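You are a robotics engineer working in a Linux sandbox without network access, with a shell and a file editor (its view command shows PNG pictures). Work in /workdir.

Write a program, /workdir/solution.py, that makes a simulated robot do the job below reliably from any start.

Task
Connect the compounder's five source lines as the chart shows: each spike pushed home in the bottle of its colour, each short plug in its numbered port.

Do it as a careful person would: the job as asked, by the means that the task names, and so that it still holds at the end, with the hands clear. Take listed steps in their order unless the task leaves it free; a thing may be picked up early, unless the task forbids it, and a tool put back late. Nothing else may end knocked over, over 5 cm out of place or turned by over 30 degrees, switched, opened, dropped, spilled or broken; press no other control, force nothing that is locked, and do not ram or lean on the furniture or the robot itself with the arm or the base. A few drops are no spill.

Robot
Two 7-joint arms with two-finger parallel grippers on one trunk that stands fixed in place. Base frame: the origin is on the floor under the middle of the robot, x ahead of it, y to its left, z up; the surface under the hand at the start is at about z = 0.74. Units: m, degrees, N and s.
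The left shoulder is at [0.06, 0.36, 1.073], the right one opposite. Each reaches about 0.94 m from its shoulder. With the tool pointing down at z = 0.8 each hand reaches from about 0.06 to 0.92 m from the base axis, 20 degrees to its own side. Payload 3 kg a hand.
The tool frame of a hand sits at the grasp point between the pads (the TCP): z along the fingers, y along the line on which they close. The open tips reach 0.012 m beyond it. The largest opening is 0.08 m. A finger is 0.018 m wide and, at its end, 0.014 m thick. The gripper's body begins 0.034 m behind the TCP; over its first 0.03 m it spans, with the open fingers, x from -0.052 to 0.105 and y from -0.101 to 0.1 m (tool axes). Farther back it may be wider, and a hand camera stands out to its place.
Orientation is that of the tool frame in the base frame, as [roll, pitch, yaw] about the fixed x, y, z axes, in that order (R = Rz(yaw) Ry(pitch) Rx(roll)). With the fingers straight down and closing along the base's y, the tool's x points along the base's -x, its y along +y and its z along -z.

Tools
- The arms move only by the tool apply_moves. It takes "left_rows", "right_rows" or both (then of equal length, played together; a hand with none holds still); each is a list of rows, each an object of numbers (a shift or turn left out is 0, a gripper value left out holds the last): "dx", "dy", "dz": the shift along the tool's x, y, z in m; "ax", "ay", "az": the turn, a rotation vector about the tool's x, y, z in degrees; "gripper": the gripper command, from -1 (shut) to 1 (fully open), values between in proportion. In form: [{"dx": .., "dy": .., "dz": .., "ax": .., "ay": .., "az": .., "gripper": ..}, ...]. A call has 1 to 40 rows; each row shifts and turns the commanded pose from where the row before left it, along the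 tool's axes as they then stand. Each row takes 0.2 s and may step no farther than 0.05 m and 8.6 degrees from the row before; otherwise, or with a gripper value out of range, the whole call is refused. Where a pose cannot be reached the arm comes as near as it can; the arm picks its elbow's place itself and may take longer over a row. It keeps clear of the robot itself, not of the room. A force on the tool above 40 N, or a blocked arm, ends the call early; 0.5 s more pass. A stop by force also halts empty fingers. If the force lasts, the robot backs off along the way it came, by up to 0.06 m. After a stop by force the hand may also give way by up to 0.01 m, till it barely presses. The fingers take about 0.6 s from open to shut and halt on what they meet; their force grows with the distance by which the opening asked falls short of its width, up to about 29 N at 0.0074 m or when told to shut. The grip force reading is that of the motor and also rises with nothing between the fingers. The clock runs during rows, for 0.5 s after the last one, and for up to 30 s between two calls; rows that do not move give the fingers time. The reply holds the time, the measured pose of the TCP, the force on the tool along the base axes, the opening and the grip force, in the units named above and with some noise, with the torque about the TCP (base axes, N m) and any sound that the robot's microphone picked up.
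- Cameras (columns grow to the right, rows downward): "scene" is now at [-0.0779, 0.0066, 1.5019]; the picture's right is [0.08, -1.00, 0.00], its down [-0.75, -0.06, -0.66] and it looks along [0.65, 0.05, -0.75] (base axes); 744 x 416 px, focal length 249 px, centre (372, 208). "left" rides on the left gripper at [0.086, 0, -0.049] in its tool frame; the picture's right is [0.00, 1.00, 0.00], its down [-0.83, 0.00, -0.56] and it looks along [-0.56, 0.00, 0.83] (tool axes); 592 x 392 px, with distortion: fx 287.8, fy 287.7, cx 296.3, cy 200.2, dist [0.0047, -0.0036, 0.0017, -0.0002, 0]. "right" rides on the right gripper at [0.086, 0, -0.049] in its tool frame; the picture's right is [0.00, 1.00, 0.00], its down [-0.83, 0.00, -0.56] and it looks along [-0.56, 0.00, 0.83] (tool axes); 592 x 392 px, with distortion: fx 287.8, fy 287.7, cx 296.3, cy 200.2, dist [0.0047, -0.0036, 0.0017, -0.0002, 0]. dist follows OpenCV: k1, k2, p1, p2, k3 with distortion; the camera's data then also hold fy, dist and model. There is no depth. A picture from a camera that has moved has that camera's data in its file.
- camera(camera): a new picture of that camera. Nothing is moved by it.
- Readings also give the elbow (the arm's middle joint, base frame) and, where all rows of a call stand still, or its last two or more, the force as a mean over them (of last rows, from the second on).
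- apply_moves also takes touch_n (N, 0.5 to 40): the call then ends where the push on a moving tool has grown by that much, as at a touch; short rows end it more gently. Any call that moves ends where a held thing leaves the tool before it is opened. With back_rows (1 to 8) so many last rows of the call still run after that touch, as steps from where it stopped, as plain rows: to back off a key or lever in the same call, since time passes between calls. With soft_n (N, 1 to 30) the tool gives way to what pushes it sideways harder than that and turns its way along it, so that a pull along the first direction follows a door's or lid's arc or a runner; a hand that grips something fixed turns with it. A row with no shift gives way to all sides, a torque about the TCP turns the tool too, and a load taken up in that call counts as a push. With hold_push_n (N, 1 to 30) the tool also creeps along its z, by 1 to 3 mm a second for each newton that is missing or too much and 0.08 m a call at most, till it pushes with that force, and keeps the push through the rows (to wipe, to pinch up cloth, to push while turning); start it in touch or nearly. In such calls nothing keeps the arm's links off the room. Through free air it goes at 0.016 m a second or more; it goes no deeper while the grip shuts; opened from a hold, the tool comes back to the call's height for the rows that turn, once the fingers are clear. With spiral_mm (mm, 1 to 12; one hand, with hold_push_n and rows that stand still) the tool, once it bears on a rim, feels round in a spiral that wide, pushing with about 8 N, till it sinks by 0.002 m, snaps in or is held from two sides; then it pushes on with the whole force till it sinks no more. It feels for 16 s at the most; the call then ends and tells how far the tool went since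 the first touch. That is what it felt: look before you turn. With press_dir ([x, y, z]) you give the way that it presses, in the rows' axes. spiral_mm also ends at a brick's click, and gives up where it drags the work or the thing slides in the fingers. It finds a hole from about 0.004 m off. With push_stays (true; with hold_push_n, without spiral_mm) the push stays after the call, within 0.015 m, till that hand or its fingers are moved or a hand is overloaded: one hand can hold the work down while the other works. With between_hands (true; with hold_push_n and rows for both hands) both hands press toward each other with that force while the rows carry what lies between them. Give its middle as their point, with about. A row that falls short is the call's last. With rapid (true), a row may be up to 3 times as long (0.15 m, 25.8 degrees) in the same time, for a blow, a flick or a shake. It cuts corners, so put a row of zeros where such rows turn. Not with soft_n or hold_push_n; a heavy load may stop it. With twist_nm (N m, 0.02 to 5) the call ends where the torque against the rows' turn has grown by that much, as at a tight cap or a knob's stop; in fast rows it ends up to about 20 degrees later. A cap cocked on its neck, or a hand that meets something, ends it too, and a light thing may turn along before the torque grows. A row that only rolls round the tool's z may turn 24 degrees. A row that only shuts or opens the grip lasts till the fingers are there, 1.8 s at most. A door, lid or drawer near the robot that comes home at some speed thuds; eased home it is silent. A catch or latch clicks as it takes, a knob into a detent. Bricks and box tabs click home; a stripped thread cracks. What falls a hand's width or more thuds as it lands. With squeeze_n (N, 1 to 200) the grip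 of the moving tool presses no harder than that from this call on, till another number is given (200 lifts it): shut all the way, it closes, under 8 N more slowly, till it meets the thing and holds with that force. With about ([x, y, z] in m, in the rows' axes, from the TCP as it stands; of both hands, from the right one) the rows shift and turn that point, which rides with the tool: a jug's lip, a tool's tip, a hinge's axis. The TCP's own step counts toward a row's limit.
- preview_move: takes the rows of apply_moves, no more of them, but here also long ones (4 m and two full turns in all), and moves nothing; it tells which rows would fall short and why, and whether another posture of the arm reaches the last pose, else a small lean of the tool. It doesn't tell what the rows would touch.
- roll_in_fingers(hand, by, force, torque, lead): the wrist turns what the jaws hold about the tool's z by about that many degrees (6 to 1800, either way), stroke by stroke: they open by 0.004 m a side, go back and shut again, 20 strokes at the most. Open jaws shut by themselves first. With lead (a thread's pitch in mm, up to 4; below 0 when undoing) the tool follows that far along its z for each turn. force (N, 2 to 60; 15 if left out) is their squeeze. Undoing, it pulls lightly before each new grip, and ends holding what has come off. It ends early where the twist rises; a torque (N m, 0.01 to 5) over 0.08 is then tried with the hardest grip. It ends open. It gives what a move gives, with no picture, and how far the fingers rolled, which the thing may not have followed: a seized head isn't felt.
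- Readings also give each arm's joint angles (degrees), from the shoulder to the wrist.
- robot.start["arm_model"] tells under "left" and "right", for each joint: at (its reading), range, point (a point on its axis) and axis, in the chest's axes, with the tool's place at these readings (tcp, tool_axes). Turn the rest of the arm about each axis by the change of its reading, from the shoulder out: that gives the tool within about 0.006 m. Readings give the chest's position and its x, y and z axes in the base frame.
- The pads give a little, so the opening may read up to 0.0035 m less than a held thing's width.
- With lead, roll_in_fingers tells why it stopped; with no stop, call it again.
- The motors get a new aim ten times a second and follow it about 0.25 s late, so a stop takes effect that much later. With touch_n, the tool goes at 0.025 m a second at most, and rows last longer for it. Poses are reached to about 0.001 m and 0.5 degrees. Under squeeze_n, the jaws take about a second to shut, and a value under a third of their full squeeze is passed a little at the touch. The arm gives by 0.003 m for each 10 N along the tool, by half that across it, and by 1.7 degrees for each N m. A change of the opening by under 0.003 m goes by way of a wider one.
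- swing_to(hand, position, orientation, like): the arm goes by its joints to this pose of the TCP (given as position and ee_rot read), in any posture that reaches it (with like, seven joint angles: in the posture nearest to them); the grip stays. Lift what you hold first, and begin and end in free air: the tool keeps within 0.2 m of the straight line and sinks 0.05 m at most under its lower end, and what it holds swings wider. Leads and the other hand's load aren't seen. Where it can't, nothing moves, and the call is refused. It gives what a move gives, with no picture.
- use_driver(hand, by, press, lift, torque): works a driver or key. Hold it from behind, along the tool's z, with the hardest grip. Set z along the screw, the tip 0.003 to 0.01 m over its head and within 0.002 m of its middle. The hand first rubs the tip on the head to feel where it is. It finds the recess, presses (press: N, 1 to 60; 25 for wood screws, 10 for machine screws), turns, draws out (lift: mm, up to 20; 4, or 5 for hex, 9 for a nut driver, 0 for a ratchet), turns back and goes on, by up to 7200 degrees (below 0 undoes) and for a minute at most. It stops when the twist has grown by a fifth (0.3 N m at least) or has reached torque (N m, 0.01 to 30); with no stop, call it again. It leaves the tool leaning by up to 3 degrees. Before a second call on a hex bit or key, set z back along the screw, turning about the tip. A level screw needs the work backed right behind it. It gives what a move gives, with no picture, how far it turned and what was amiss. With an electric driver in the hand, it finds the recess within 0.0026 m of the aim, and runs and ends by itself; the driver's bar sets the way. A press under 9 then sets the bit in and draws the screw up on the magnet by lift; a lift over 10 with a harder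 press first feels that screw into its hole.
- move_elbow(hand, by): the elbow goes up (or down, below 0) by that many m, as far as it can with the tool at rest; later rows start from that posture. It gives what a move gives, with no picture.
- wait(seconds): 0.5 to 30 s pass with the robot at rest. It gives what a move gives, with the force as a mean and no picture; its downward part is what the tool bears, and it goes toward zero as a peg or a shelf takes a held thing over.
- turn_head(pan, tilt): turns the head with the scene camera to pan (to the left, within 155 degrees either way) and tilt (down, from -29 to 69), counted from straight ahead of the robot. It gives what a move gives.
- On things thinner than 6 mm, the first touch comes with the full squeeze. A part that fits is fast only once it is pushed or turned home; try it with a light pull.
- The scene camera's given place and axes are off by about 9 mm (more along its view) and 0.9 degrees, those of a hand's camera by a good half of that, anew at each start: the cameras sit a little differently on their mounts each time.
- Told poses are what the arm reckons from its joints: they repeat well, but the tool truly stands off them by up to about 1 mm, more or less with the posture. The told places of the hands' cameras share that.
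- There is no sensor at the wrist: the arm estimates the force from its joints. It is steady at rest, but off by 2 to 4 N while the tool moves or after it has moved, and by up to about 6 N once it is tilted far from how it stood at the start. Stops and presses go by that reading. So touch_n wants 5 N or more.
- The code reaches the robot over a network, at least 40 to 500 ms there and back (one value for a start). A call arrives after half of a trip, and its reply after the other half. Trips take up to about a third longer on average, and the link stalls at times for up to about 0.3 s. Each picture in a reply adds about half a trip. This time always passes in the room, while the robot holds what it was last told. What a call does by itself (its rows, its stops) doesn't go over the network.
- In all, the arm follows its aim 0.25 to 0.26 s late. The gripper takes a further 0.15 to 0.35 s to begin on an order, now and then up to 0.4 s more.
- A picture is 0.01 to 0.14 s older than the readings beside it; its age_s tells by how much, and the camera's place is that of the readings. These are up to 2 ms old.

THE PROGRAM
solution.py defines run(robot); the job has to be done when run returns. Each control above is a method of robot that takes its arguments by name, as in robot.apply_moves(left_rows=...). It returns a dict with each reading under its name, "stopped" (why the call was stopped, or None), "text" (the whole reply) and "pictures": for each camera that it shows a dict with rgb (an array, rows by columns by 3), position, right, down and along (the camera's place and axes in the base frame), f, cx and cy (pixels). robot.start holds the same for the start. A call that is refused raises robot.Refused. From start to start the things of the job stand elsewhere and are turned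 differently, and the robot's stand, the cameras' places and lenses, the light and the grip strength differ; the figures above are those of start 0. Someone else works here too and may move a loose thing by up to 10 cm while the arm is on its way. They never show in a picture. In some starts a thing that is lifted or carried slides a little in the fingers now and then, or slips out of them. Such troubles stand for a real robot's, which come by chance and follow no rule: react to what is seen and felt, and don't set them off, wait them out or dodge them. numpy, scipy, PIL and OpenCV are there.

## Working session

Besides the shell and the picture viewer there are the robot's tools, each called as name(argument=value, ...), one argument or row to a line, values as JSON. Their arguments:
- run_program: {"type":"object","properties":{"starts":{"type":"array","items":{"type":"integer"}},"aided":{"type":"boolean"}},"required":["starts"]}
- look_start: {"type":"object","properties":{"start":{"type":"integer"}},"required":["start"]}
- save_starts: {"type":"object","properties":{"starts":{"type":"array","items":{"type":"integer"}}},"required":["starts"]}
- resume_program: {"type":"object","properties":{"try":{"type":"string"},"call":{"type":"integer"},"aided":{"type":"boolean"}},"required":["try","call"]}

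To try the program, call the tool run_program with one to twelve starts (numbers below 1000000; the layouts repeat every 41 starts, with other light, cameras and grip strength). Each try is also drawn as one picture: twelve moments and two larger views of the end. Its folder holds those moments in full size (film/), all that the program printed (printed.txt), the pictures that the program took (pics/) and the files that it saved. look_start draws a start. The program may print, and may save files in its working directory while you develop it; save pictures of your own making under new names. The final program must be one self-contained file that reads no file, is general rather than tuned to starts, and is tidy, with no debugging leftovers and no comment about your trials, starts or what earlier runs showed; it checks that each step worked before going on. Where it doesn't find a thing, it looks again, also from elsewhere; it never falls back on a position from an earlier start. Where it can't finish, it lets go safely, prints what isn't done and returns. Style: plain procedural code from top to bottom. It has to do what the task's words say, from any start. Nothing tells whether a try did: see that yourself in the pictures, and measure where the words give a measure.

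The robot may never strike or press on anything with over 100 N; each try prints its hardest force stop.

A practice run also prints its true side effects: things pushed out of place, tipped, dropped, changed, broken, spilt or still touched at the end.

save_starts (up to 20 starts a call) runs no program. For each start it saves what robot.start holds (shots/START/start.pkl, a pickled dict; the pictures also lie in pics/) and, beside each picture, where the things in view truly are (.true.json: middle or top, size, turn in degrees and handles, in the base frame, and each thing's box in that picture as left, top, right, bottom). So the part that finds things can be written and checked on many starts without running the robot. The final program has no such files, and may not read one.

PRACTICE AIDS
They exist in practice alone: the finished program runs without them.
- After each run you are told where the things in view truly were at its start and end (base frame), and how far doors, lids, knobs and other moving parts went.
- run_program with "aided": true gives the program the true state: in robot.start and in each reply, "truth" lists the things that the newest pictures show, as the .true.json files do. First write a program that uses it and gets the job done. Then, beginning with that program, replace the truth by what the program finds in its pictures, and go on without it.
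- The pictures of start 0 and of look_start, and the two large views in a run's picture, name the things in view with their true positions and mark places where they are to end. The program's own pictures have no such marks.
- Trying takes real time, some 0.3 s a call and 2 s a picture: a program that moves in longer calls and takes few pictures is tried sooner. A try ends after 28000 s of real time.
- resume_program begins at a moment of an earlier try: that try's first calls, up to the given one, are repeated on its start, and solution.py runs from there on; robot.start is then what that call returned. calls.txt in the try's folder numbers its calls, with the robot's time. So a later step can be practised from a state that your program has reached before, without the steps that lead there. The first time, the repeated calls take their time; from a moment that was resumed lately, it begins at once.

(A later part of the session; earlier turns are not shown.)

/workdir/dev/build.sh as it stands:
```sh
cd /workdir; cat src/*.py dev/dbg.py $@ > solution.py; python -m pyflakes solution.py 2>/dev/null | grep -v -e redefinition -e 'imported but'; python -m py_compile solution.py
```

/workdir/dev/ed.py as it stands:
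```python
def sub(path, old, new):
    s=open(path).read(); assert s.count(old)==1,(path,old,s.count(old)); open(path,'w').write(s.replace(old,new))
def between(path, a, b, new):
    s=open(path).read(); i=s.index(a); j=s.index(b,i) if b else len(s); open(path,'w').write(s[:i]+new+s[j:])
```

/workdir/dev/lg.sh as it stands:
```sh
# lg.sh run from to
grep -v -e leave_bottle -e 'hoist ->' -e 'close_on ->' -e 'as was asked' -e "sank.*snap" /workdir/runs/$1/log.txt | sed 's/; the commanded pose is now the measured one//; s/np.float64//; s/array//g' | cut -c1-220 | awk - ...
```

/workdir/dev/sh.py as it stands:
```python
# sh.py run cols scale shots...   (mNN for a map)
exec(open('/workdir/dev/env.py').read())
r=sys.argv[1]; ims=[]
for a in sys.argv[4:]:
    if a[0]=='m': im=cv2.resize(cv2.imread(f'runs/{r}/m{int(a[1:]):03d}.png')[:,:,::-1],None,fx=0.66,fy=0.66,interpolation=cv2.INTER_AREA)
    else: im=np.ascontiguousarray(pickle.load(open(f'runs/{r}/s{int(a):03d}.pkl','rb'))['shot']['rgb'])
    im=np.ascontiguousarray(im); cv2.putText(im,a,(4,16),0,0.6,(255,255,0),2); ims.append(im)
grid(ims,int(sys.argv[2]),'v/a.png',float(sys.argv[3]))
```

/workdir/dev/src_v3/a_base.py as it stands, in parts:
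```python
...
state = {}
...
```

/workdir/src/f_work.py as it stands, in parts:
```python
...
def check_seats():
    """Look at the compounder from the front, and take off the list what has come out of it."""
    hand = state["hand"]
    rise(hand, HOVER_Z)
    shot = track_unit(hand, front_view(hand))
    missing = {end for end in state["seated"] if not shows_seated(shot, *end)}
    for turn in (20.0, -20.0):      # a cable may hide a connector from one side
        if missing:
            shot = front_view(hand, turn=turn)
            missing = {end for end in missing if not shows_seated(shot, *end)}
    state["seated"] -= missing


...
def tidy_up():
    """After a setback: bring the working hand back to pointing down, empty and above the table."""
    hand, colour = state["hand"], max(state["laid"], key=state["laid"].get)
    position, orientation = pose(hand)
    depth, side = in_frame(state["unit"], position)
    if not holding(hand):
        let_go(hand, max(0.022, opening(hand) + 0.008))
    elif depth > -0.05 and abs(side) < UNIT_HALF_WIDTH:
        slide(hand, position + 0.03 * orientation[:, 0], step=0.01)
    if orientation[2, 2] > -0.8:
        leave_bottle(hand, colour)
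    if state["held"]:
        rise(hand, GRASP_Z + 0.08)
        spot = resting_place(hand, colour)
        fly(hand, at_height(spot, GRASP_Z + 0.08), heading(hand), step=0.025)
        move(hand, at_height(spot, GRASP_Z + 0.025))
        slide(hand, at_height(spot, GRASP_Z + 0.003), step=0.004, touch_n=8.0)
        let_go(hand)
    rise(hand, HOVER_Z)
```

```bash
cd /workdir && python - <<'E'
exec(open('/workdir/dev/ed.py').read())
sub('src/f_work.py','''    hand, colour = state["hand"], max(state["laid"], key=state["laid"].get)
''','''    hand = state["hand"]
    colour = max(state["laid"], key=state["laid"].get)      # the line that was picked up last
''')
E
sh dev/build.sh; df -h /workdir | tail -1
```

```text
/dev/vda        252G  3.7G   78G   5% /
```

run_program(
  starts=[41,45,47,48,49,50,51,52],
  aided=true,
)

```text
start 41: the program ran to its end; ended at 1158 s after 631 calls; force stops 1, the hardest at 40 N; side effects: none; picture: runs/027_start41/film.png
truly, at the start (base frame, m): red source line middle [0.536, -0.242, 0.743]; red line spike middle [0.664, -0.271, 0.747], turned -113.0 degrees; red line plug middle [0.645, -0.311, 0.746], turned -113.0 degrees; yellow source line middle [0.496, 0.404, 0.743]; yellow line spike middle [0.624, 0.374, 0.747], turned -113.0 degrees; yellow line plug middle [0.605, 0.335, 0.746], turned -113.0 degrees; blue source line middle [0.648, -0.331, 0.743]; blue line spike middle [0.78, -0.323, 0.747], turned -118.0 degrees; blue line plug middle [0.757, -0.361, 0.746], turned -118.0 degrees; green source line middle [0.635, -0.211, 0.743]; green line spike middle [0.745, -0.178, 0.747], turned -61.0 degrees; green line plug middle [0.764, -0.218, 0.746], turned -61.0 degrees; purple source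 line middle [0.614, 0.255, 0.743]; purple line spike middle [0.742, 0.286, 0.747], turned -86.0 degrees; purple line plug middle [0.743, 0.242, 0.746], turned -86.0 degrees; potassium bottle middle [0.688, 0.152, 0.814], turned -80.0 degrees
truly, at the end (base frame, m): red source line middle [0.616, 0.101, 0.838]; red line spike middle [0.688, 0.152, 0.872], turned -84.0 degrees; yellow source line middle [0.595, 0.062, 0.848]; yellow line spike middle [0.698, 0.096, 0.872], turned 101.0 degrees; yellow line plug middle [0.557, 0.128, 0.771], turned -80.0 degrees; blue source line middle [0.643, -0.045, 0.855]; blue line spike middle [0.708, 0.04, 0.872], turned 101.0 degrees; blue line plug middle [0.599, -0.096, 0.771], turned -79.0 degrees; green source line middle [0.645, 0.069, 0.83]; green line spike middle [0.719, -0.016, 0.872], turned -76.0 degrees; green line plug middle [0.527, 0.097, 0.753], turned 71.0 degrees; purple source line middle [0.622, -0.029, 0.848]; purple line spike middle [0.729, -0.072, 0.872], turned 100.0 degrees; purple line plug middle [0.588, -0.04, 0.772], turned 100.0 degrees; pump drive middle [0.415, -0.84, 0.811], turned -90.0 degrees; pump rotor middle [0.455, -0.692, 0.759], turned -70.0 degrees
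Setback: it found no way there; nothing moved.
Setback: the green line cannot be taken where it lies.
Setback: the green line cannot be taken where it lies.
Setback: the green line cannot be taken where it lies.
Setback: the green line cannot be taken where it lies.
Setback: the green line cannot be taken where it lies.
Setback: the green line cannot be taken where it lies.
Setback: the green line cannot be taken where it lies.
Setback: the green line cannot be taken where it lies.
Setback: the green line cannot be taken where it lies.
Setback: the green line cannot be taken where it lies.
Setback: the green line cannot be taken where it lies.
Setback: the green line cannot be taken where it lies.
Not done: the green plug is not seated.

start 45: the program ran to its end; ended at 696 s after 361 calls; force stops 0; side effects: none; picture: runs/027_start45/film.png
truly, at the start (base frame, m): red source line middle [0.746, -0.236, 0.744]; red line spike middle [0.876, -0.206, 0.747], turned -107.0 degrees; red line plug middle [0.861, -0.248, 0.746], turned -107.0 degrees; yellow source line middle [0.606, 0.399, 0.743]; yellow line spike middle [0.735, 0.374, 0.747], turned -111.0 degrees; yellow line plug middle [0.717, 0.334, 0.746], turned -111.0 degrees; blue source line middle [0.707, -0.301, 0.743]; blue line spike middle [0.833, -0.337, 0.747], turned -116.0 degrees; blue line plug middle [0.811, -0.376, 0.746], turned -116.0 degrees; green source line middle [0.608, -0.192, 0.743]; green line spike middle [0.738, -0.175, 0.747], turned -93.0 degrees; green line plug middle [0.734, -0.219, 0.746], turned -93.0 degrees; purple source line middle [0.505, 0.251, 0.743]; purple line spike middle [0.635, 0.271, 0.747], turned -91.0 degrees; purple line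 plug middle [0.631, 0.227, 0.746], turned -91.0 degrees; potassium bottle middle [0.69, 0.154, 0.814], turned -74.0 degrees
truly, at the end (base frame, m): red source line middle [0.656, 0.043, 0.842]; red line spike middle [0.69, 0.154, 0.872], turned -74.0 degrees; red line plug middle [0.594, 0.008, 0.772], turned -74.0 degrees; yellow source line middle [0.604, 0.075, 0.835]; yellow line spike middle [0.704, 0.099, 0.872], turned -100.0 degrees; yellow line plug middle [0.563, 0.117, 0.771], turned 106.0 degrees; blue source line middle [0.684, -0.062, 0.843]; blue line spike middle [0.722, 0.044, 0.872], turned 100.0 degrees; blue line plug middle [0.626, -0.102, 0.772], turned -74.0 degrees; green source line middle [0.646, 0.033, 0.84]; green line spike middle [0.737, -0.011, 0.872], turned 101.0 degrees; green line plug middle [0.579, 0.062, 0.771], turned -74.0 degrees; purple source line middle [0.678, -0.044, 0.848]; purple line spike middle [0.753, -0.065, 0.872], turned -88.0 degrees; purple line plug middle [0.61, -0.047, 0.771], turned 106.0 degrees; pump drive middle [0.415, -0.84, 0.811], turned -90.0 degrees

start 47: the program ran to its end; ended at 860 s after 408 calls; force stops 1, the hardest at 40 N; side effects: none; picture: runs/027_start47/film.png
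truly, at the start (base frame, m): red source line middle [0.522, -0.324, 0.743]; red line spike middle [0.638, -0.263, 0.747], turned -72.0 degrees; red line plug middle [0.649, -0.306, 0.746], turned -72.0 degrees; yellow source line middle [0.548, 0.333, 0.744]; yellow line spike middle [0.675, 0.365, 0.747], turned -85.0 degrees; yellow line plug middle [0.676, 0.327, 0.747], turned -86.0 degrees; blue source line middle [0.7, -0.423, 0.743]; blue line spike middle [0.799, -0.337, 0.747], turned -59.0 degrees; blue line plug middle [0.82, -0.376, 0.746], turned -59.0 degrees; green source line middle [0.628, -0.2, 0.743]; green line spike middle [0.756, -0.175, 0.747], turned -89.0 degrees; green line plug middle [0.755, -0.219, 0.746], turned -89.0 degrees; purple source line middle [0.607, 0.296, 0.743]; purple line spike middle [0.738, 0.274, 0.747], turned -110.0 degrees; purple line plug middle [0.717, 0.236, 0.746], turned -103.0 degrees; potassium bottle middle [0.738, 0.152, 0.814], turned -82.0 degrees
truly, at the end (base frame, m): red source line middle [0.646, 0.082, 0.856]; red line spike middle [0.738, 0.152, 0.872], turned 97.0 degrees; red line plug middle [0.622, 0.021, 0.771], turned -82.0 degrees; yellow source line middle [0.625, 0.093, 0.856]; yellow line spike middle [0.747, 0.096, 0.872], turned -80.0 degrees; yellow line plug middle [0.607, 0.134, 0.771], turned 98.0 degrees; blue source line middle [0.69, -0.021, 0.854]; blue line spike middle [0.754, 0.04, 0.872], turned 129.0 degrees; blue line plug middle [0.638, -0.091, 0.772], turned -83.0 degrees; green source line middle [0.646, -0.002, 0.846]; green line spike middle [0.762, -0.017, 0.872], turned -79.0 degrees; green line plug middle [0.613, 0.077, 0.771], turned 99.0 degrees;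 purple source line middle [0.695, -0.046, 0.849]; purple line spike middle [0.769, -0.074, 0.872], turned -101.0 degrees; purple line plug middle [0.63, -0.035, 0.771], turned 98.0 degrees; pump drive middle [0.415, -0.84, 0.811], turned -90.0 degrees
Setback: it found no way there; nothing moved.
Setback: it found no way there; nothing moved.

start 48: the program ran to its end; ended at 1411 s after 695 calls; force stops 0; side effects: none; picture: runs/027_start48/film.png
truly, at the start (base frame, m): red source line middle [0.538, -0.347, 0.743]; red line spike middle [0.648, -0.275, 0.747], turned -67.0 degrees; red line plug middle [0.663, -0.317, 0.746], turned -67.0 degrees; yellow source line middle [0.735, 0.354, 0.743]; yellow line spike middle [0.851, 0.292, 0.747], turned -128.0 degrees; yellow line plug middle [0.822, 0.259, 0.746], turned -128.0 degrees; blue source line middle [0.504, -0.423, 0.743]; blue line spike middle [0.625, -0.373, 0.747], turned -77.0 degrees; blue line plug middle [0.633, -0.417, 0.746], turned -77.0 degrees; green source line middle [0.624, -0.189, 0.743]; green line spike middle [0.755, -0.175, 0.747], turned -94.0 degrees; green line plug middle [0.75, -0.218, 0.746], turned -94.0 degrees; purple source line middle [0.643, 0.202, 0.743]; purple line spike middle [0.744, 0.286, 0.747], turned -60.0 degrees; purple line plug middle [0.763, 0.247, 0.746], turned -60.0 degrees; phosphate bottle middle [0.717, -0.098, 0.814], turned -92.0 degrees
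truly, at the end (base frame, m): red source line middle [0.63, 0.109, 0.825]; red line spike middle [0.723, 0.13, 0.872], turned 96.0 degrees; red line plug middle [0.588, 0.02, 0.771], turned -92.0 degrees; yellow source line middle [0.426, 0.248, 0.751]; yellow line spike middle [0.235, 0.356, 0.747], turned -124.0 degrees; yellow line plug middle [0.591, 0.134, 0.771], turned 88.0 degrees; blue source line middle [0.647, -0.037, 0.839]; blue line spike middle [0.72, 0.015, 0.872], turned -155.0 degrees; blue line plug middle [0.584, -0.094, 0.772], turned -93.0 degrees; green source line middle [0.586, -0.03, 0.828]; green line plug middle [0.586, 0.077, 0.771], turned 88.0 degrees; purple source line middle [0.647, -0.036, 0.843]; purple line spike middle [0.716, -0.098, 0.872], turned -101.0 degrees; purple line plug middle [0.586, -0.037, 0.771], turned 88.0 degrees; pump drive middle [0.415, -0.84, 0.811], turned -90.0 degrees; pump rotor middle [0.455, -0.692, 0.759], turned -70.0 degrees
Setback: the right hand was stopped on its way.
Setback: the right hand fell short of its goal.
Setback: the left hand fell short of its goal.
Setback: the right hand fell short of its goal.
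Setback: the left hand fell short of its goal.
Setback: the right hand fell short of its goal.
Setback: the fingers did not close on the green cable.
Setback: the fingers did not close on the green cable.
Setback: the fingers did not close on the green cable.
Setback: it found no way there; nothing moved.
Setback: the right hand fell short of its goal.
Setback: the right hand fell short of its goal.
Setback: the right hand fell short of its goal.
Not done: the yellow spike is not seated.
Not done: the green spike is not seated.

start 49: the program ran to its end; ended at 1166 s after 498 calls; force stops 1, the hardest at 40 N; side effects: none; picture: runs/027_start49/film.png
truly, at the start (base frame, m): red source line middle [0.635, -0.206, 0.743]; red line spike middle [0.757, -0.156, 0.747], turned -77.0 degrees; red line plug middle [0.764, -0.199, 0.746], turned -77.0 degrees; yellow source line middle [0.616, 0.527, 0.743]; yellow line spike middle [0.739, 0.48, 0.747], turned -121.0 degrees; yellow line plug middle [0.714, 0.443, 0.746], turned -121.0 degrees; blue source line middle [0.716, -0.366, 0.743]; blue line spike middle [0.807, -0.272, 0.747], turned -54.0 degrees; blue line plug middle [0.831, -0.309, 0.746], turned -54.0 degrees; green source line middle [0.614, -0.079, 0.743]; green line spike middle [0.745, -0.068, 0.747], turned -95.0 degrees; green line plug middle [0.739, -0.112, 0.746], turned -95.0 degrees; purple source line middle [0.481, 0.388, 0.743]; purple line spike middle [0.608, 0.353, 0.747], turned -115.0 degrees; purple line plug middle [0.587, 0.315, 0.746], turned -115.0 degrees; potassium bottle middle [0.693, 0.23, 0.814], turned -89.0 degrees
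truly, at the end (base frame, m): red source line middle [0.582, 0.2, 0.85]; red line spike middle [0.693, 0.23, 0.872], turned 106.0 degrees; red line plug middle [0.563, 0.112, 0.772], turned -89.0 degrees; yellow source line middle [0.598, 0.177, 0.85]; yellow line spike middle [0.694, 0.173, 0.872], turned -89.0 degrees; yellow line plug middle [0.56, 0.226, 0.771], turned 92.0 degrees; blue source line middle [0.627, 0.068, 0.838]; blue line spike middle [0.696, 0.116, 0.872], turned -91.0 degrees; blue line plug middle [0.566, -0.001, 0.772], turned 91.0 degrees; green source line middle [0.631, 0.127, 0.84]; green line spike middle [0.698, 0.059, 0.872], turned 90.0 degrees; green line plug middle [0.561, 0.169, 0.771], turned -88.0 degrees; purple source line middle [0.613, -0.02, 0.834]; purple line spike middle [0.699, 0.002, 0.872], turned 83.0 degrees; purple line plug middle [0.565, 0.055, 0.771], turned -88.0 degrees; pump drive middle [0.415, -0.74, 0.811], turned -90.0 degrees
Setback: the green plug did not go in.

start 50: the program ran to its end; ended at 774 s after 388 calls; force stops 0; side effects: none; picture: runs/027_start50/film.png
truly, at the start (base frame, m): red source line middle [0.724, -0.2, 0.743]; red line spike middle [0.85, -0.166, 0.747], turned -85.0 degrees; red line plug middle [0.852, -0.21, 0.746], turned -85.0 degrees; yellow source line middle [0.788, 0.392, 0.743]; yellow line spike middle [0.916, 0.425, 0.747], turned -84.0 degrees; blue source line middle [0.658, -0.344, 0.743]; blue line spike middle [0.744, -0.245, 0.747], turned -51.0 degrees; blue line plug middle [0.77, -0.281, 0.746], turned -51.0 degrees; green source line middle [0.574, -0.041, 0.743]; green line spike middle [0.701, -0.072, 0.747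], turned -113.0 degrees; green line plug middle [0.682, -0.111, 0.746], turned -113.0 degrees; purple source line middle [0.677, 0.351, 0.744]; purple line spike middle [0.806, 0.388, 0.747], turned -83.0 degrees; phosphate bottle middle [0.754, 0.015, 0.814], turned -95.0 degrees; yellow vial adapter middle [0.65, 0.685, 0.754], turned 90.0 degrees; green vial adapter middle [0.65, 0.623, 0.754], turned 90.0 degrees
truly, at the end (base frame, m): red source line middle [0.658, 0.22, 0.857]; red line spike middle [0.773, 0.243, 0.872], turned 112.0 degrees; red line plug middle [0.632, 0.14, 0.772], turned -95.0 degrees; yellow source line middle [0.709, 0.278, 0.841]; yellow line spike middle [0.768, 0.186, 0.872], turned 91.0 degrees; yellow line plug middle [0.641, 0.254, 0.772], turned -95.0 degrees; blue source line middle [0.701, 0.023, 0.851]; blue line spike middle [0.764, 0.129, 0.873], turned -85.0 degrees; blue line plug middle [0.621, 0.026, 0.772], turned 87.0 degrees; green source line middle [0.672, 0.181, 0.871]; green line spike middle [0.759, 0.072, 0.872], turned -102.0 degrees; green line plug middle [0.636, 0.197, 0.772], turned 85.0 degrees; purple source line middle [0.673, 0.005, 0.833]; purple line spike middle [0.754, 0.015, 0.872], turned 85.0 degrees; purple line plug middle [0.627, 0.083, 0.771], turned -94.0 degrees; pump drive middle [0.465, -0.74, 0.811], turned -90.0 degrees

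start 51: the program ran to its end; ended at 923 s after 408 calls; force stops 1, the hardest at 40 N; side effects: none; picture: runs/027_start51/film.png
truly, at the start (base frame, m): red source line middle [0.52, -0.262, 0.744]; red line spike middle [0.649, -0.273, 0.747], turned -106.0 degrees; red line plug middle [0.639, -0.316, 0.746], turned -105.0 degrees; yellow source line middle [0.704, 0.326, 0.743]; yellow line spike middle [0.834, 0.333, 0.747], turned -94.0 degrees; yellow line plug middle [0.829, 0.29, 0.746], turned -94.0 degrees; blue source line middle [0.685, -0.349, 0.743]; blue line spike middle [0.789, -0.268, 0.747], turned -62.0 degrees; blue line plug middle [0.807, -0.308, 0.746], turned -62.0 degrees; green source line middle [0.598, -0.237, 0.743]; green line spike middle [0.712, -0.173, 0.747], turned -71.0 degrees; green line plug middle [0.725, -0.215, 0.746], turned -70.0 degrees; purple source line middle [0.587, 0.274, 0.743]; purple line spike middle [0.717, 0.294, 0.747], turned -91.0 degrees; purple line plug middle [0.713, 0.25, 0.746], turned -91.0 degrees; potassium bottle middle [0.689, 0.14, 0.814], turned -96.0 degrees
truly, at the end (base frame, m): red source line middle [0.596, 0.075, 0.845]; red line spike middle [0.689, 0.139, 0.872], turned 85.0 degrees; red line plug middle [0.544, 0.041, 0.771], turned -96.0 degrees; yellow source line middle [0.627, 0.166, 0.839]; yellow line spike middle [0.683, 0.084, 0.872], turned -93.0 degrees; yellow line plug middle [0.557, 0.155, 0.772], turned 83.0 degrees; blue source line middle [0.582, 0.018, 0.842]; blue line spike middle [0.676, 0.027, 0.872], turned -104.0 degrees; blue line plug middle [0.532, -0.072, 0.772], turned -96.0 degrees; green source line middle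 [0.565, 0.006, 0.831]; green line spike middle [0.67, -0.03, 0.872], turned -93.0 degrees; green line plug middle [0.551, 0.098, 0.771], turned 84.0 degrees; purple source line middle [0.583, -0.1, 0.834]; purple line spike middle [0.664, -0.086, 0.872], turned 81.0 degrees; purple line plug middle [0.538, -0.016, 0.772], turned -96.0 degrees; pump drive middle [0.415, -0.84, 0.811], turned -90.0 degrees
Setback: it found no way there; nothing moved.

start 52: the program ran to its end; ended at 969 s after 467 calls; force stops 0; side effects: none; picture: runs/027_start52/film.png
truly, at the start (base frame, m): red source line middle [0.622, -0.382, 0.744]; red line spike middle [0.73, -0.303, 0.747], turned -64.0 degrees; red line plug middle [0.744, -0.345, 0.747], turned -62.0 degrees; yellow source line middle [0.628, 0.389, 0.743]; yellow line spike middle [0.755, 0.35, 0.747], turned -120.0 degrees; yellow line plug middle [0.731, 0.313, 0.746], turned -120.0 degrees; blue source line middle [0.736, -0.389, 0.743]; blue line spike middle [0.859, -0.347, 0.747], turned -81.0 degrees; blue line plug middle [0.865, -0.391, 0.746], turned -81.0 degrees; green source line middle [0.56, -0.236, 0.743]; green line spike middle [0.688, -0.206, 0.747], turned -87.0 degrees; green line plug middle [0.688, -0.25, 0.746], turned -87.0 degrees; purple source line middle [0.582, 0.188, 0.743]; purple line spike middle [0.712, 0.206, 0.747], turned -92.0 degrees; purple line plug middle [0.708, 0.162, 0.746], turned -92.0 degrees; potassium bottle middle [0.764, 0.098, 0.814], turned -86.0 degrees
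truly, at the end (base frame, m): red source line middle [0.668, -0.008, 0.847]; red line spike middle [0.763, 0.098, 0.872], turned -87.0 degrees; red line plug middle [0.639, -0.025, 0.771], turned 94.0 degrees; yellow source line middle [0.673, 0.018, 0.845]; yellow line spike middle [0.768, 0.041, 0.872], turned 93.0 degrees; yellow line plug middle [0.631, 0.089, 0.772], turned -85.0 degrees; blue source line middle [0.676, -0.056, 0.841]; blue line spike middle [0.771, -0.016, 0.872], turned 94.0 degrees; blue line plug middle [0.647, -0.138, 0.771], turned -87.0 degrees; green source line middle [0.655, -0.051, 0.844]; green line spike middle [0.776, -0.073, 0.872], turned -73.0 degrees; green line plug middle [0.635, 0.032, 0.771], turned 94.0 degrees; purple source line middle [0.679, -0.055, 0.85]; purple line spike middle [0.78, -0.129, 0.872], turned -98.0 degrees; purple line plug middle [0.643, -0.081, 0.771], turned 93.0 degrees; pump rotor middle [0.455, -0.742, 0.759], turned -70.0 degrees
Setback: a finger came down on something beside the yellow cable.
Setback: a finger came down on something beside the yellow cable.
Setback: a finger came down on something beside the yellow cable.
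```

```bash
cd /workdir; sh dev/lg.sh 027_start41 | grep -v -e closed -e cable_route -e ' route ' | cut -c1-190 | awk -F'[][]' '$2>330 && $2<900'
```

```text
(36) (37) [350] work_on purple plug
[354]    elbow left [-31.  10.  34. 125.  -8.  46. -55.] 2
(38) [358]    grasp left [0.6106 0.341 ] -62 0.023 err 0.2 2.1 -0 z 0.746 tilt 90
(39) [380]    depth 6.8 [([-6.6, -0.5,  7.9])] 0.0134
[387]    pushed purple plug [ 0.0004 -0.0002  0.0001] ['heard: snap'] 5
(40) (41) [396]    landed [ 0.02  -0.019] 10 NOT graspable
[396] work_on red spike
[400]    elbow left [ 20.  33.  51. 103. -30.  58. -16.] 2
(42) [404]    grasp left [ 0.3423 -0.217 ] -96 0.025 err -0.3 1.7 0 z 0.748 tilt 87
(43) [415]    housing 0.98 [ 0.8 -0. ] 0.0
(44) [422]    depth 6.5 [([-14.2,   0. ,   3.6])] 0.0153
[431]    pushed red spike [0.0012 0.0002 0.0003] ['heard: snap'] 5
(45) [445] work_on purple spike
[452]    elbow left [-14.  -3. -30. 117.  -2.  66. -14.] 1
[459]    elbow right [  3.  23.  65. 122. -27.  52. -58.] 2
(46) [464]    grasp right [0.2927 0.1504] 140 0.025 err -1.5 -0.6 -0 z 0.747 tilt 90
(47) [475]    housing 0.84 [0.8 0. ] 0.0
(48) [483]    depth 6.8 [([-14.2,  -0.9,   6.3])] 0.0155
[491]    pushed purple spike [ 0.0008 -0.0007  0.0009] ['heard: snap'] 5
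(49) [506] work_on blue spike
[512]    elbow right [-12.  -4. -32. 118.  -2.  65. -14.] 1
[520]    elbow left [ 44.  40.  35.  84. -24.  64. -97.] 2
[522]   FAIL in work_on Refused it found no way there; nothing moved [ 0.2994 -0.3081  0.9599] [  56.    37.4   18.8   82.3  -12.7   64.4 -103.7] 0.0252
[522]   SETBACK in g ('blue', 'spike')
[522] tidy_up
[523] check_seats
(50) [529]    housing 0.97 [ 0.8 -0. ] 0.0
[529] survey_table
(51) (52) [539]    elbow left [  8.  -5. -52. 118.  -5.  65. -11.] 1
(53) (54) [547] work_on green spike
(55) [557]    grasp left [0.4365 0.3791] 62 0.025 err 1.3 -1.1 0 z 0.747 tilt 90
(56) [567]    housing 0.96 [ 0.8 -0. ] 0.0
[567]    elbow left [  7.   8.  36. 130. -20.  39.  68.] 3
(57) [578]    depth 10.0 [([-12. ,   0.4,   5.8])] 0.0155
[586]    pushed green spike [-0.0014  0.0007  0.0025] ['heard: snap'] 5
(58) [600] work_on yellow spike
[611]    elbow right [ 41.  48.  38.  73. -30.  69.  -8.] 2
(59) [616]    grasp right [0.354  0.3216] 88 0.025 err -1.3 -1.5 -0 z 0.747 tilt 90
(60) [626]    housing 0.94 [0. 0.] 0.0
(61) [633]    depth 7.0 [([-13.6,  -0.5,   5.6])] 0.0155
[641]    pushed yellow spike [ 0.0007 -0.0009  0.0004] ['heard: snap'] 5
[647]    !  ['heard: pop'] [0.6131 0.1073 0.9607] [2.2, -0.9, -1.5]
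[656]    !  ['heard: thud'] [0.3822 0.207  1.0555] [1.5, -1.9, 0.7]
(62) [656] check_seats
(63) [659]    housing 0.91 [0.  0.7] 0.0
[659]    NOT SEEN seated green plug
(64) [661]    NOT SEEN seated green plug
(65) [663]    NOT SEEN seated green plug
[663] survey_table
(66) (67) (68) (69) [679] work_on green plug
[679] look_for green
[679] survey_table
(70) (71) [692]    elbow left [-10.  -3. -35. 118.  -2.  66. -14.] 1
(72) (73) (74) (75) (76) (77) (78) (79) (80) [731] shift_line green plug
[731]   FAIL in shift_line Setback the green line cannot be taken where it lies [ 0.7396 -0.3033  1.0497] [ 7.3 37.4 -4.5 65.1  3.7 92.5  3.4] 0.0796
[731]   SETBACK in g ('green', 'plug')
[731] tidy_up
[733] check_seats
(81) [735]    housing 0.91 [0.  0.7] 0.0
[735] survey_table
(82) (83) [746]    elbow right [ -9.  -4. -35. 118.  -2.  65. -14.] 1
(84) (85) [755] work_on green plug
[755] shift_line green plug
[755]   FAIL in shift_line Setback the green line cannot be taken where it lies [0.3991 0.237  1.0527] [ -9.9 -14.1  24.  133.3  11.8  89.5   8.9] 0.08
[755]   SETBACK in g ('green', 'plug')
[755] tidy_up
[758] check_seats
(86) [760]    housing 0.92 [ 0.8 -0.8] 0.0
[760] survey_table
(87) (88) (89) (90) [778] work_on green plug
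[778] shift_line green plug
[778]   FAIL in shift_line Setback the green line cannot be taken where it lies [ 0.4008 -0.2014  1.0526] [  4.8 -11.2  14.1 131.4  11.9  88.3  14.8] 0.0796
[778]   SETBACK in g ('green', 'plug')
[778] tidy_up
[779] check_seats
(91) [782]    housing 0.91 [0. 0.] 0.0
[782] survey_table
(92) (93) (94) (95) [800] work_on green plug
[800] shift_line green plug
[800]   FAIL in shift_line Setback the green line cannot be taken where it lies [0.3991 0.2365 1.0544] [-12.8 -14.6  26.8 133.2  12.4  89.6   8.1] 0.08
[800]   SETBACK in g ('green', 'plug')
[800] tidy_up
[802] check_seats
(96) [804]    housing 0.91 [ 0.8 -0. ] 0.0
[804] survey_table
(97) (98) (99) (100) [821] work_on green plug
[821] shift_line green plug
[821]   FAIL in shift_line Setback the green line cannot be taken where it lies [ 0.4002 -0.2018  1.0538] [  3.7 -11.2  15.3 131.2  11.8  88.7  14.6] 0.0796
[821]   SETBACK in g ('green', 'plug')
[821] tidy_up
[823] check_seats
(101) [825]    housing 0.90 [0. 0.] 0.0
[825] survey_table
(102) (103) (104) (105) [843] work_on green plug
[843] shift_line green plug
[843]   FAIL in shift_line Setback the green line cannot be taken where it lies [0.3984 0.2371 1.0528] [-20.1 -15.9  33.7 133.4  13.8  89.9   6.4] 0.08
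[843]   SETBACK in g ('green', 'plug')
[843] tidy_up
[844] check_seats
(106) [846]    housing 0.91 [ 0.8 -0. ] 0.0
[846] survey_table
(107) (108) (109) (110) [862] work_on blue spike
[874]    elbow left [ 34.  46.  49.  84. -36.  67. -94.] 2
(111) [880]    grasp left [ 0.3007 -0.3054] 176 0.025 err -1.6 -0.4 -0 z 0.747 tilt 90
(112) [893]    housing 0.91 [ 0.8 -0. ] 0.0
```

```bash
cd /workdir && for s in 41 47 48 51; do echo == $s; grep -B4 -A6 'no way' runs/027_start$s/log.txt | cut -c1-200 | grep -v shot; done
```

```text
== 41
[506] work_on blue spike
[512]    elbow right [-12.  -4. -32. 118.  -2.  65. -14.] 1
[520]    elbow left [ 44.  40.  35.  84. -24.  64. -97.] 2
[522]   FAIL in work_on Refused it found no way there; nothing moved [ 0.2994 -0.3081  0.9599] [  56.    37.4   18.8   82.3  -12.7   64.4 -103.7] 0.0252
[522]   SETBACK in g ('blue', 'spike')
[522] tidy_up
[523] check_seats
[529]    housing 0.97 [ 0.8 -0. ] 0.0
[529] survey_table
== 47
[472]    landed [-0.008 -0.046] -3 graspable
[472] work_on blue spike
[482]    elbow left [ 40.  43.  43.  85. -31.  65. -41.] 2
[483]   FAIL in work_on Refused it found no way there; nothing moved [ 0.2807 -0.3126  0.9597] [ 55.4  38.3  22.   81.5 -15.1  66.2 -50.3] 0.0245
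[483]   SETBACK in g ('blue', 'spike')
[483] tidy_up
[486] check_seats
[490]    housing 0.99 [0. 0.] 0.0
[490] survey_table
--
[628] leave_bottle left yellow
[643] work_on blue spike
[649]    elbow left [ 48.  40.  32.  83. -22.  64. -44.] 2
[649]   FAIL in work_on Refused it found no way there; nothing moved [ 0.2791 -0.3187  0.9621] [ 48.   39.7  31.9  83.1 -22.   63.6 -44.5] 0.0247
[649]   SETBACK in g ('blue', 'spike')
[649] tidy_up
[650] check_seats
[654]    housing 0.95 [0. 0.] 0.0
[654] survey_table
== 48
[1261] work_on yellow spike
[1268]    elbow right [ 37.  53.  57.  78. -45.  73. -47.] 2
[1268]   FAIL in work_on Refused it found no way there; nothing moved [0.2447 0.339  0.9618] [ 37.1  53.2  57.4  77.8 -44.9  73.  -47. ] 0.025
[1268]   SETBACK in g ('yellow', 'spike')
[1268] tidy_up
[1270] check_seats
[1275]    housing 0.84 [-0.8 -0.7] 0.0
[1275] survey_table
== 51
[733]    cable_route -> (array([ 0.435 , -0.2487,  0.8983]), array([ 0.4641, -0.1982,  0.77  ]), np.float64(420.0))
[745] work_on blue spike
[756]    elbow left [ 37.  43.  44.  85. -32.  65.  -9.] 2
[757]   FAIL in work_on Refused it found no way there; nothing moved [ 0.3036 -0.3036  0.959 ] [ 53.   38.4  22.5  81.5 -15.4  66.5 -18.1] 0.0245
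[757]   SETBACK in g ('blue', 'spike')
[757] tidy_up
[759] check_seats
[762]    housing 0.93 [0.7 0. ] 0.0
[762] survey_table
```

```bash
cd /workdir && python dev/sh.py 027_start41 3 0.75 56 60 61 63 64 65; cp v/a.png v/b.png; ls runs/027_start41/film | head -20; awk '$0 ~ /6[34][0-9]\.|65[0-9]\./' runs/027_start41/calls.txt | cut -c1-160 | head -30
```

```text
00_0s.png
01_33s.png
02_73s.png
03_117s.png
04_170s.png
05_248s.png
06_400s.png
07_557s.png
08_731s.png
09_859s.png
10_1009s.png
11_1158s.png
325 631.1 s swing_to
326 633.0 s apply_moves
327 633.0 s camera
328 634.8 s apply_moves
329 636.4 s apply_moves
330 639.9 s apply_moves
331 641.1 s apply_moves
332 642.2 s apply_moves
333 643.8 s apply_moves
334 646.9 s apply_moves
335 648.1 s apply_moves
336 650.4 s apply_moves
337 654.0 s swing_to
338 655.8 s apply_moves
339 655.9 s camera
340 658.8 s apply_moves
341 658.8 s camera
```

View /workdir/v/a.png

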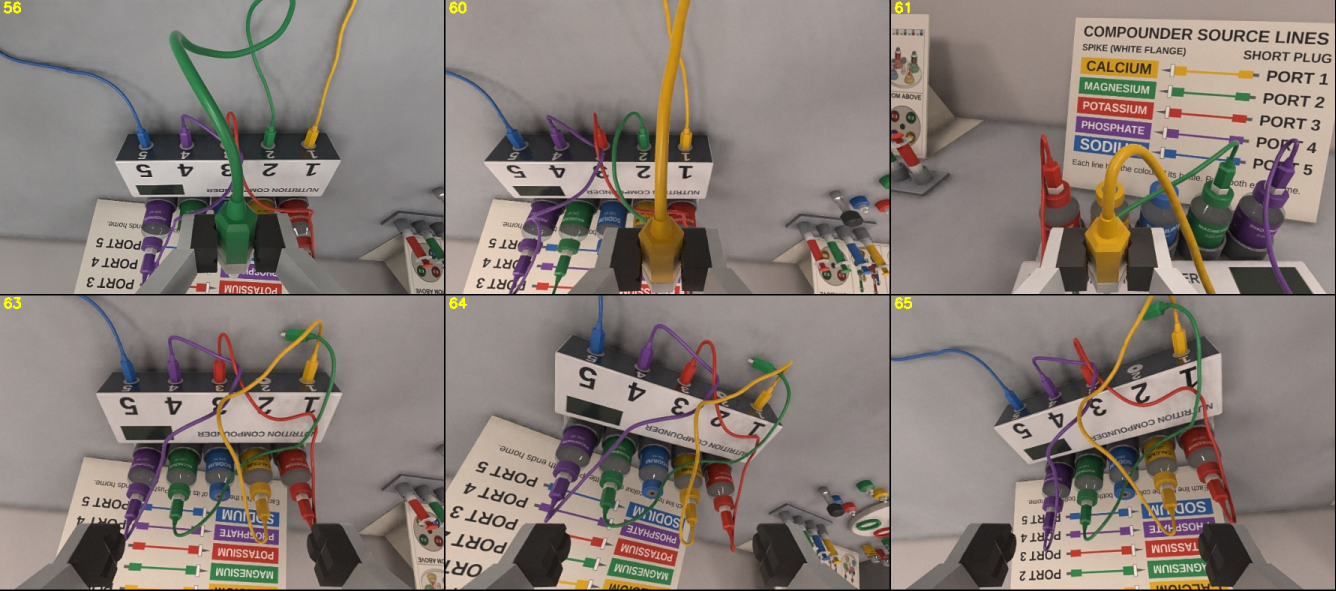

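```bash
cd /workdir && sh dev/lg.sh 027_start48 | grep -v -e closed -e cable_route -e ' route ' -e SETBACK -e tidy_up -e survey_table -e check_seats -e housing | cut -c1-190 | awk -F'[][]' '$2>330'
```

```text
(39) (40) [334] work_on yellow plug
(41) [342]    grasp left [0.3883 0.1429] -150 0.023 err 1.5 1.1 -0 z 0.749 tilt 99
(42) [364]    depth 2.8 [([-4.8, -0.1,  2.3])] 0.0132
[380]    pushed yellow plug [-0.005   0.0015  0.0048] ['heard: snap'] 14
(43) [385]    landed [0.014 0.052] 43 graspable
[385] work_on blue plug
[385] shift_line blue plug
(44) [395]    grasp right [ 0.4429 -0.4708] 255 0.023 
(45) [422] work_on blue plug
(46) [426]    grasp right [ 0.6147 -0.4371] 2 0.023 err -0.3 0.2 -0 z 0.746 tilt 90
(47) [448]    depth 7.3 [([-7.9, -0.7,  7.2])] 0.0135
[456]    pushed blue plug [-0.0006  0.0014 -0.0008] ['heard: snap'] 5
(48) (49) [465]    landed [ 0.004 -0.06 ] -8 graspable
[465] work_on purple plug
[465] free_line purple
(50) [477]    grasp left [0.6933 0.2553] 240 0.031 
[487]    freeing_goal -> [0.504  0.3937 0.784 ]
[509] work_on purple plug
[509] shift_line purple plug
(53) [512]    grasp left [0.542  0.2323] 300 0.022 
(54) (55) [547] work_on purple plug
[557]    elbow right [ 24.   9.  37. 127.  -7.  46. -52.] 2
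(56) [561]    grasp right [0.3231 0.1116] 118 0.023 err 0.4 1.1 -0 z 0.746 tilt 90
(57) [584]    depth 6.8 [([-8.2, -0.5,  7.4])] 0.0135
[592]    pushed purple plug [-0.0006  0.0012 -0.0008] ['heard: snap'] 5
(58) (59) [599]    landed [-0.048  0.021] 42 graspable
[599] work_on purple spike
[606]    elbow right [ 31. -12. -72. 117. -12.  67.  -6.] 1
(60) [616]    grasp left [ 0.3533 -0.312 ] -80 0.025 err 0.9 0.5 0 z 0.747 tilt 90
(62) [635]    depth 8.5 [([-12.1,   0.9,   6.2])] 0.0155
[643]    pushed purple spike [-0.0003 -0.001   0.0005] ['heard: snap'] 5
(63) [658] work_on yellow spike
[671]   FAIL in work_on Setback the right hand fell short of its goal [0.2466 0.3266 0.9621] [ 41.6  44.   45.   83.3 -32.7  66.1 -51.5] 0.0253
(65) (66) (67) (68) [696] work_on blue spike
[700]   FAIL in work_on Setback the left hand fell short of its goal [ 0.2467 -0.2587  0.969 ] [ 48.5  26.4  28.4 100.7 -15.3  58.5 -24.6] 0.025
(70) (71) [716]    elbow left [-12.  -3. -32. 118.  -2.  66. -14.] 1
(72) (73) [724] work_on yellow spike
[732]   FAIL in work_on Setback the right hand fell short of its goal [0.2494 0.324  0.9647] [ 32.3  54.1  62.8  81.5 -49.6  74.6 -40.3] 0.0245
(75) (76) (77) (78) [756] work_on blue spike
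[761]   FAIL in work_on Setback the left hand fell short of its goal [ 0.2384 -0.2705  0.9672] [ 31.7  35.9  51.   98.1 -31.4  62.4 -18.3] 0.0253
(80) (81) (82) (83) [784] work_on yellow spike
[790]   FAIL in work_on Setback the right hand fell short of its goal [0.2525 0.3232 0.964 ] [ 33.9  51.5  58.8  81.8 -45.9  72.8 -41.5] 0.0255
(85) (86) (87) (88) [814] work_on red spike
[820]    elbow left [ 24.  18.  50. 120. -18.  50. -56.] 2
(89) [825]    grasp left [ 0.2367 -0.1845] -140 0.025 err 1.4 1.0 0 z 0.747 tilt 90
(91) [845]    depth 11.0 [([-10.4,   0.2,   8.6])] 0.015
[861]    pushed red spike [-0.0033 -0.0016  0.0038] ['heard: snap'] 12
(92) [876] work_on green spike
[876] shift_line green spike
[882]    elbow left [-11.  -3. -34. 118.  -2.  65. -13.] 1
[889]    elbow right [  0. -18.  32. 154.  14.  43. -84.] 2
(93) [893]    grasp right [ 0.399 -0.148] 90 0.022 
(94) [914] work_on green spike
[914] shift_line green spike
(95) [919]    grasp right [ 0.383 -0.028] 75 0.022 
[927]   FAIL in shift_line Setback the fingers did not close on the green cable [ 0.3824 -0.0286  0.7531] [ 42.9  26.5   2.1 141.8  -3.6  11.4 -26.6] 0.0
(97) (98) [945]    elbow right [ -5.  -4. -39. 118.  -3.  66. -13.] 1
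(99) (100) [954] work_on green spike
[954] shift_line green spike
(101) [965]    grasp right [ 0.379 -0.03 ] 105 0.022 
[973]   FAIL in shift_line Setback the fingers did not close on the green cable [ 0.3795 -0.0304  0.7533] [ 24.4  27.9  15.8 140.8 -31.6  14.1 -35.7] 0.0
(103) (104) (105) (106) [1000] work_on green spike
[1004]    elbow left [ 23.  11.  34. 124.  -8.  47. -44.] 2
(107) [1008] shift_line green spike
[1016]    elbow left [  1.  -4. -45. 118.  -3.  65. -13.] 1
[1022]    elbow right [ 15.  -8.  30. 144.   5.  42. -34.] 2
(108) (109) [1028]    grasp right [ 0.383 -0.018] 90 0.022 
[1036]   FAIL in shift_line Setback the fingers did not close on the green cable [ 0.3836 -0.0176  0.7531] [ 43.2  27.2   2.3 140.1  -6.5  12.5 -38.2] 0.0
(111) (112) [1054]    elbow right [ -5.  -4. -39. 118.  -3.  65. -13.] 1
(113) (114) [1063] work_on green spike
[1067]    elbow left [ 14.  12.  43. 124. -11.  47. -42.] 2
(115) [1072] shift_line green spike
[1080]    elbow left [  1.  -4. -45. 118.  -4.  65. -12.] 1
[1087]    elbow right [  9.  -9.  36. 145.   7.  42. -35.] 2
(116) (117) [1095]    grasp right [ 0.379 -0.006] 90 0.022 
(118) [1116] work_on green spike
(119) [1126]    grasp right [0.3476 0.038 ] -110 0.025 err 1.1 -2.3 -0 z 0.747 tilt 90
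(121) [1149]    depth 5.8 [([-12.1,   1.4,   6.4])] 0.0155
[1157]    pushed green spike [-0.0017 -0.0007  0.0004] ['heard: snap'] 5
(122) [1172] work_on blue spike
[1184]    elbow left [ 30.  18.  38. 117. -14.  50. -54.] 2
(123) [1188]    grasp left [ 0.2992 -0.1769] -130 0.025 err 1.6 1.6 -2 z 0.748 tilt 92
(125) [1206]    depth 7.5 [([-10.8,   0.2,   5.1])] 0.0155
[1223]    pushed blue spike [-0.0019 -0.0009  0.004 ] ['heard: snap'] 13
[1230]    !  ['heard: pop, thud'] [ 0.6337 -0.0402  1.0273] [-2.1, 0.0, -0.1]
[1240]    NOT SEEN seated green spike
(128) [1241]    NOT SEEN seated green spike
(129) [1243]    NOT SEEN seated green spike
(130) (131) (132) (133) [1261] work_on yellow spike
[1268]    elbow right [ 37.  53.  57.  78. -45.  73. -47.] 2
[1268]   FAIL in work_on Refused it found no way there; nothing moved [0.2447 0.339  0.9618] [ 37.1  53.2  57.4  77.8 -44.9  73.  -47. ] 0.025
(135) (136) (137) (138) [1292] work_on yellow spike
[1298]    elbow left [-14.  -3. -30. 118.  -2.  65. -14.] 1
[1307]   FAIL in work_on Setback the right hand fell short of its goal [0.2494 0.3155 0.9655] [ 38.2  43.1  48.   86.1 -33.8  65.8 -47.9] 0.025
(140) (141) (142) (143) [1331] work_on yellow spike
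[1342]   FAIL in work_on Setback the right hand fell short of its goal [0.2535 0.3073 0.9632] [ 44.2  37.7  37.6  88.6 -25.   62.4 -51. ] 0.025
(145) (146) (147) (148) [1366] work_on yellow spike
[1380]   FAIL in work_on Setback the right hand fell short of its goal [0.2507 0.3268 0.9633] [ 38.5  46.7  50.1  82.2 -37.1  68.3 -48.3] 0.0245
```

```bash
cd /workdir && cat dev/restore.py dev/e15.py dev/sv.py; ls dev runs
```

```text
def restore(robot,lay,pk):
    st=pickle.load(open(f'/workdir/shots/{lay}/start.pkl','rb'))
    class R: start=st
    begin(R); state['robot']=robot; state['reading']=robot.start
    d=pickle.load(open(pk,'rb')); state.update(unit=d['unit'],mount=d['mount'],seated=d['seated'],hand=d['shot']['camera'],bottles=['red','yellow','blue','green','purple'])
    state['units']={h:d['unit'] for h in HANDS}
    return d
def side(tag):
    log(tag,joints('right').round(),pose('right')[0]); take('left')
def run(robot):
    restore(robot,17,'/workdir/runs/021_start17/s072.pkl'); state['chart']=['yellow','green','red','purple','blue']
    hand='right'; colour='purple'
    position, orientation = pose(hand); d,s=in_frame(state['unit'],position); s=(s+SLOTS[3])/2
    slide(hand, position - 0.04 * orientation[:, 2], step=0.015)
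    place=on_unit(0.04,s,0.965)
    slide(hand, place); side('up')
    for a in (30,50,70,90):
        slide(hand, place, orientation@Rotation.from_euler('z',a,degrees=True).as_matrix()); side('roll')
    for d,z in ((0.0,0.99),(-0.118,1.01)):
        slide(hand, on_unit(d,s,z)); side('out')
    place=pose(hand)[0]; yaw=state['unit'][2]
    change_posture(hand, place, tool(yaw), inverse(hand, place, tool(yaw), DOWN_POSTURE)[0][0]); side('down')
    s=front_view(hand)
exec(open('/workdir/dev/env.py').read())
ims=[]
for n in map(int,sys.argv[2:]):
    im=pickle.load(open(f'runs/{sys.argv[1]}/s{n:03d}.pkl','rb'))['shot']['rgb'][::-1,::-1][60:330,130:470]
    im=cv2.resize(np.ascontiguousarray(im),None,fx=1.4,fy=1.4,interpolation=cv2.INTER_CUBIC); cv2.putText(im,str(n),(4,16),0,0.6,(255,255,0),2); ims.append(im)
grid(ims,4,'v/a.png',1)
dev:
build.sh
ctruth.pkl
dbg.py
e1.py
e10.py
e11.py
e12.py
e13.py
e14.py
e15.py
e2.py
e3.py
e4.py
e5.py
e6.py
e7.py
e8.py
e9.py
ed.py
env.py
geo.py
geo2.py
geo3.py
jump.py
kin.py
kin2.py
lg.sh
lib0.py
lib1.py
lib2.py
mont.py
mv.py
restore.py
sh.py
src_v1
src_v2
src_v3
sv.py
t1.py
t2.py
t3.py
t4.py
t5.py
t6.py
vw.py
x0.pkl
zoom.py

runs:
002_start1
003_start0
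004_start0
005_start0
006_start0
007_start0
008_start0
008_start1
008_start11
008_start16
008_start17
008_start19
008_start2
008_start4
008_start5
008_start7
008_start8
008_start9
009_start0
010_start0
011_start0
012_start0
013_start0
014_start0
015_start0
016_start0
016_start2
016_start5
016_start9
017_start0
017_start1
017_start10
017_start16
017_start17
017_start18
017_start19
017_start2
017_start4
017_start5
017_start6
017_start9
018_start0
018_start19
018_start2
018_start5
019_start1
019_start10
019_start18
019_start2
020_start1
020_start19
020_start2
020_start5
021_start1
021_start16
021_start17
021_start3
022_start17
023_start17
024_start17
025_start1
025_start16
025_start17
025_start3
026_start1
026_start16
026_start17
026_start3
027_start41
027_start45
027_start47
027_start48
027_start49
027_start50
027_start51
027_start52
```

```bash
cd /workdir && cat dev/e14.py dev/e13.py; ls runs/022_start17 runs/023_start17 runs/024_start17; python dev/sv.py 022_start17 1 2 3 4 5 6 7 8
```

```text
def side(tag):
    log(tag,joints('right').round()); take('left'); take('scene')
def run(robot):
    restore(robot,17,'/workdir/runs/021_start17/s072.pkl'); state['chart']=['yellow','green','red','purple','blue']; plan_seating()
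    hand='right'; colour='purple'; state['held']='spike'
    tgt=at_height(turning_point(colour),0.9)+[0.05,0,0]
    look_at('left',tgt,0.45,-90.0,40.0); side('start')
    yaw, angles, _ = state["level"][hand, colour]
    ahead, level = toward(yaw), level_tool(yaw)
    cap = cap_of(colour) - (0.7534 - AXIS_Z["spike"]) * ahead
    sw=robot.swing_to
    def swing_to(**k):
        r=keep(sw(**k)); side('swing'); return r
    robot.swing_to=swing_to
    change_posture(hand, turning_point(colour), level, angles, stages=3)
    move(hand, cap - 0.05 * ahead + 0.075 * UP, level); side('near')
    move(hand, cap + 0.06 * UP, level)
    slide(hand, cap + (TIP["spike"] + 0.003) * UP, level, step=0.004, touch_n=10.0)
    push_home(hand, colour, "spike", cap + HOME["spike"] * UP); side('in')
    position, orientation = pose(hand)
    slide(hand, position - 0.035 * orientation[:, 2], step=0.015); side('back')
    slide(hand, (pose(hand)[0]+turning_point(colour)+0.05*UP)/2); side('half')
    slide(hand, turning_point(colour)+0.05*UP); side('out')
def where(colour,tag,ref):
    for cam in ('scene',state['hand']):
        t=[t for t in state['robot'].camera(camera=cam)['truth'] if t['name']==colour+' line spike']
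        if t: log('    spike',tag,np.array(t[0]['centre']),'in lane frame',np.round(in_frame(ref,np.array(t[0]['centre'])),3),t[0].get('yaw'),t[0].get('tilt')); return
    log('    spike',tag,'unseen')
def seat_plug(colour):
    hand, _, _, _ = pick_up(colour, "plug", lambda: connector_grasp(colour, "plug"))
    above_axis = (pose(hand)[0][2] - AXIS_Z["plug"]) * UP
    forget(colour)
    yaw = state["unit"][2]
    def before_port(distance):
        return port_of(colour, distance + GRIP_BACK["plug"]) + above_axis
    overhead, lane_yaw = spike_lane(hand, colour)
    hoist(hand, overhead, lane_yaw); ref=(*(overhead-0.06*toward(lane_yaw))[:2],lane_yaw); log(colour,'lane',lane_yaw-yaw,level_distance(overhead,port_of(colour)))
    for i in range(3): where(colour,'hang',ref)
    move(hand, overhead - 0.09 * UP); where(colour,'down',ref)
    a,b=pose(hand)[0],before_port(0.05) + 0.05 * UP
    for s in (1/3,2/3,1):
        fly(hand, a+s*(b-a), lane_yaw+s*(yaw-lane_yaw), step=0.025); where(colour,f'sweep{s:.1f}',ref)
    move(hand, before_port(0.042), tool(yaw))
    slide(hand, before_port(TIP["plug"] + 0.0045), tool(yaw), step=0.004, touch_n=10.0)
    push_home(hand, colour, "plug", before_port(HOME["plug"]))
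    slide(hand, pose(hand)[0] + 0.05 * UP)
    survey(hand, at_height(0.75 * overhead + 0.25 * port_of(colour), TABLE)); where(colour,'end',ref)
def open_ends():
    return [(c,'plug') for c in state['chart'] if (c,'plug') not in state['seated']] if len(state['seated'])<3 else []
runs/022_start17:
calls.txt
film
film.png
log.txt
pics
printed.txt
s001.pkl
s002.pkl
s003.pkl
s004.pkl
s005.pkl
s006.pkl
s007.pkl
s008.pkl
s009.pkl
s010.pkl
s011.pkl
s012.pkl
s013.pkl
s014.pkl
s015.pkl
s016.pkl
s017.pkl
s018.pkl
s019.pkl
solution.py

runs/023_start17:
calls.txt
film
film.png
log.txt
pics
printed.txt
s001.pkl
s002.pkl
s003.pkl
s004.pkl
s005.pkl
s006.pkl
s007.pkl
s008.pkl
solution.py

runs/024_start17:
calls.txt
film
film.png
log.txt
pics
printed.txt
s001.pkl
s002.pkl
s003.pkl
s004.pkl
s005.pkl
s006.pkl
s007.pkl
s008.pkl
s009.pkl
solution.py
```

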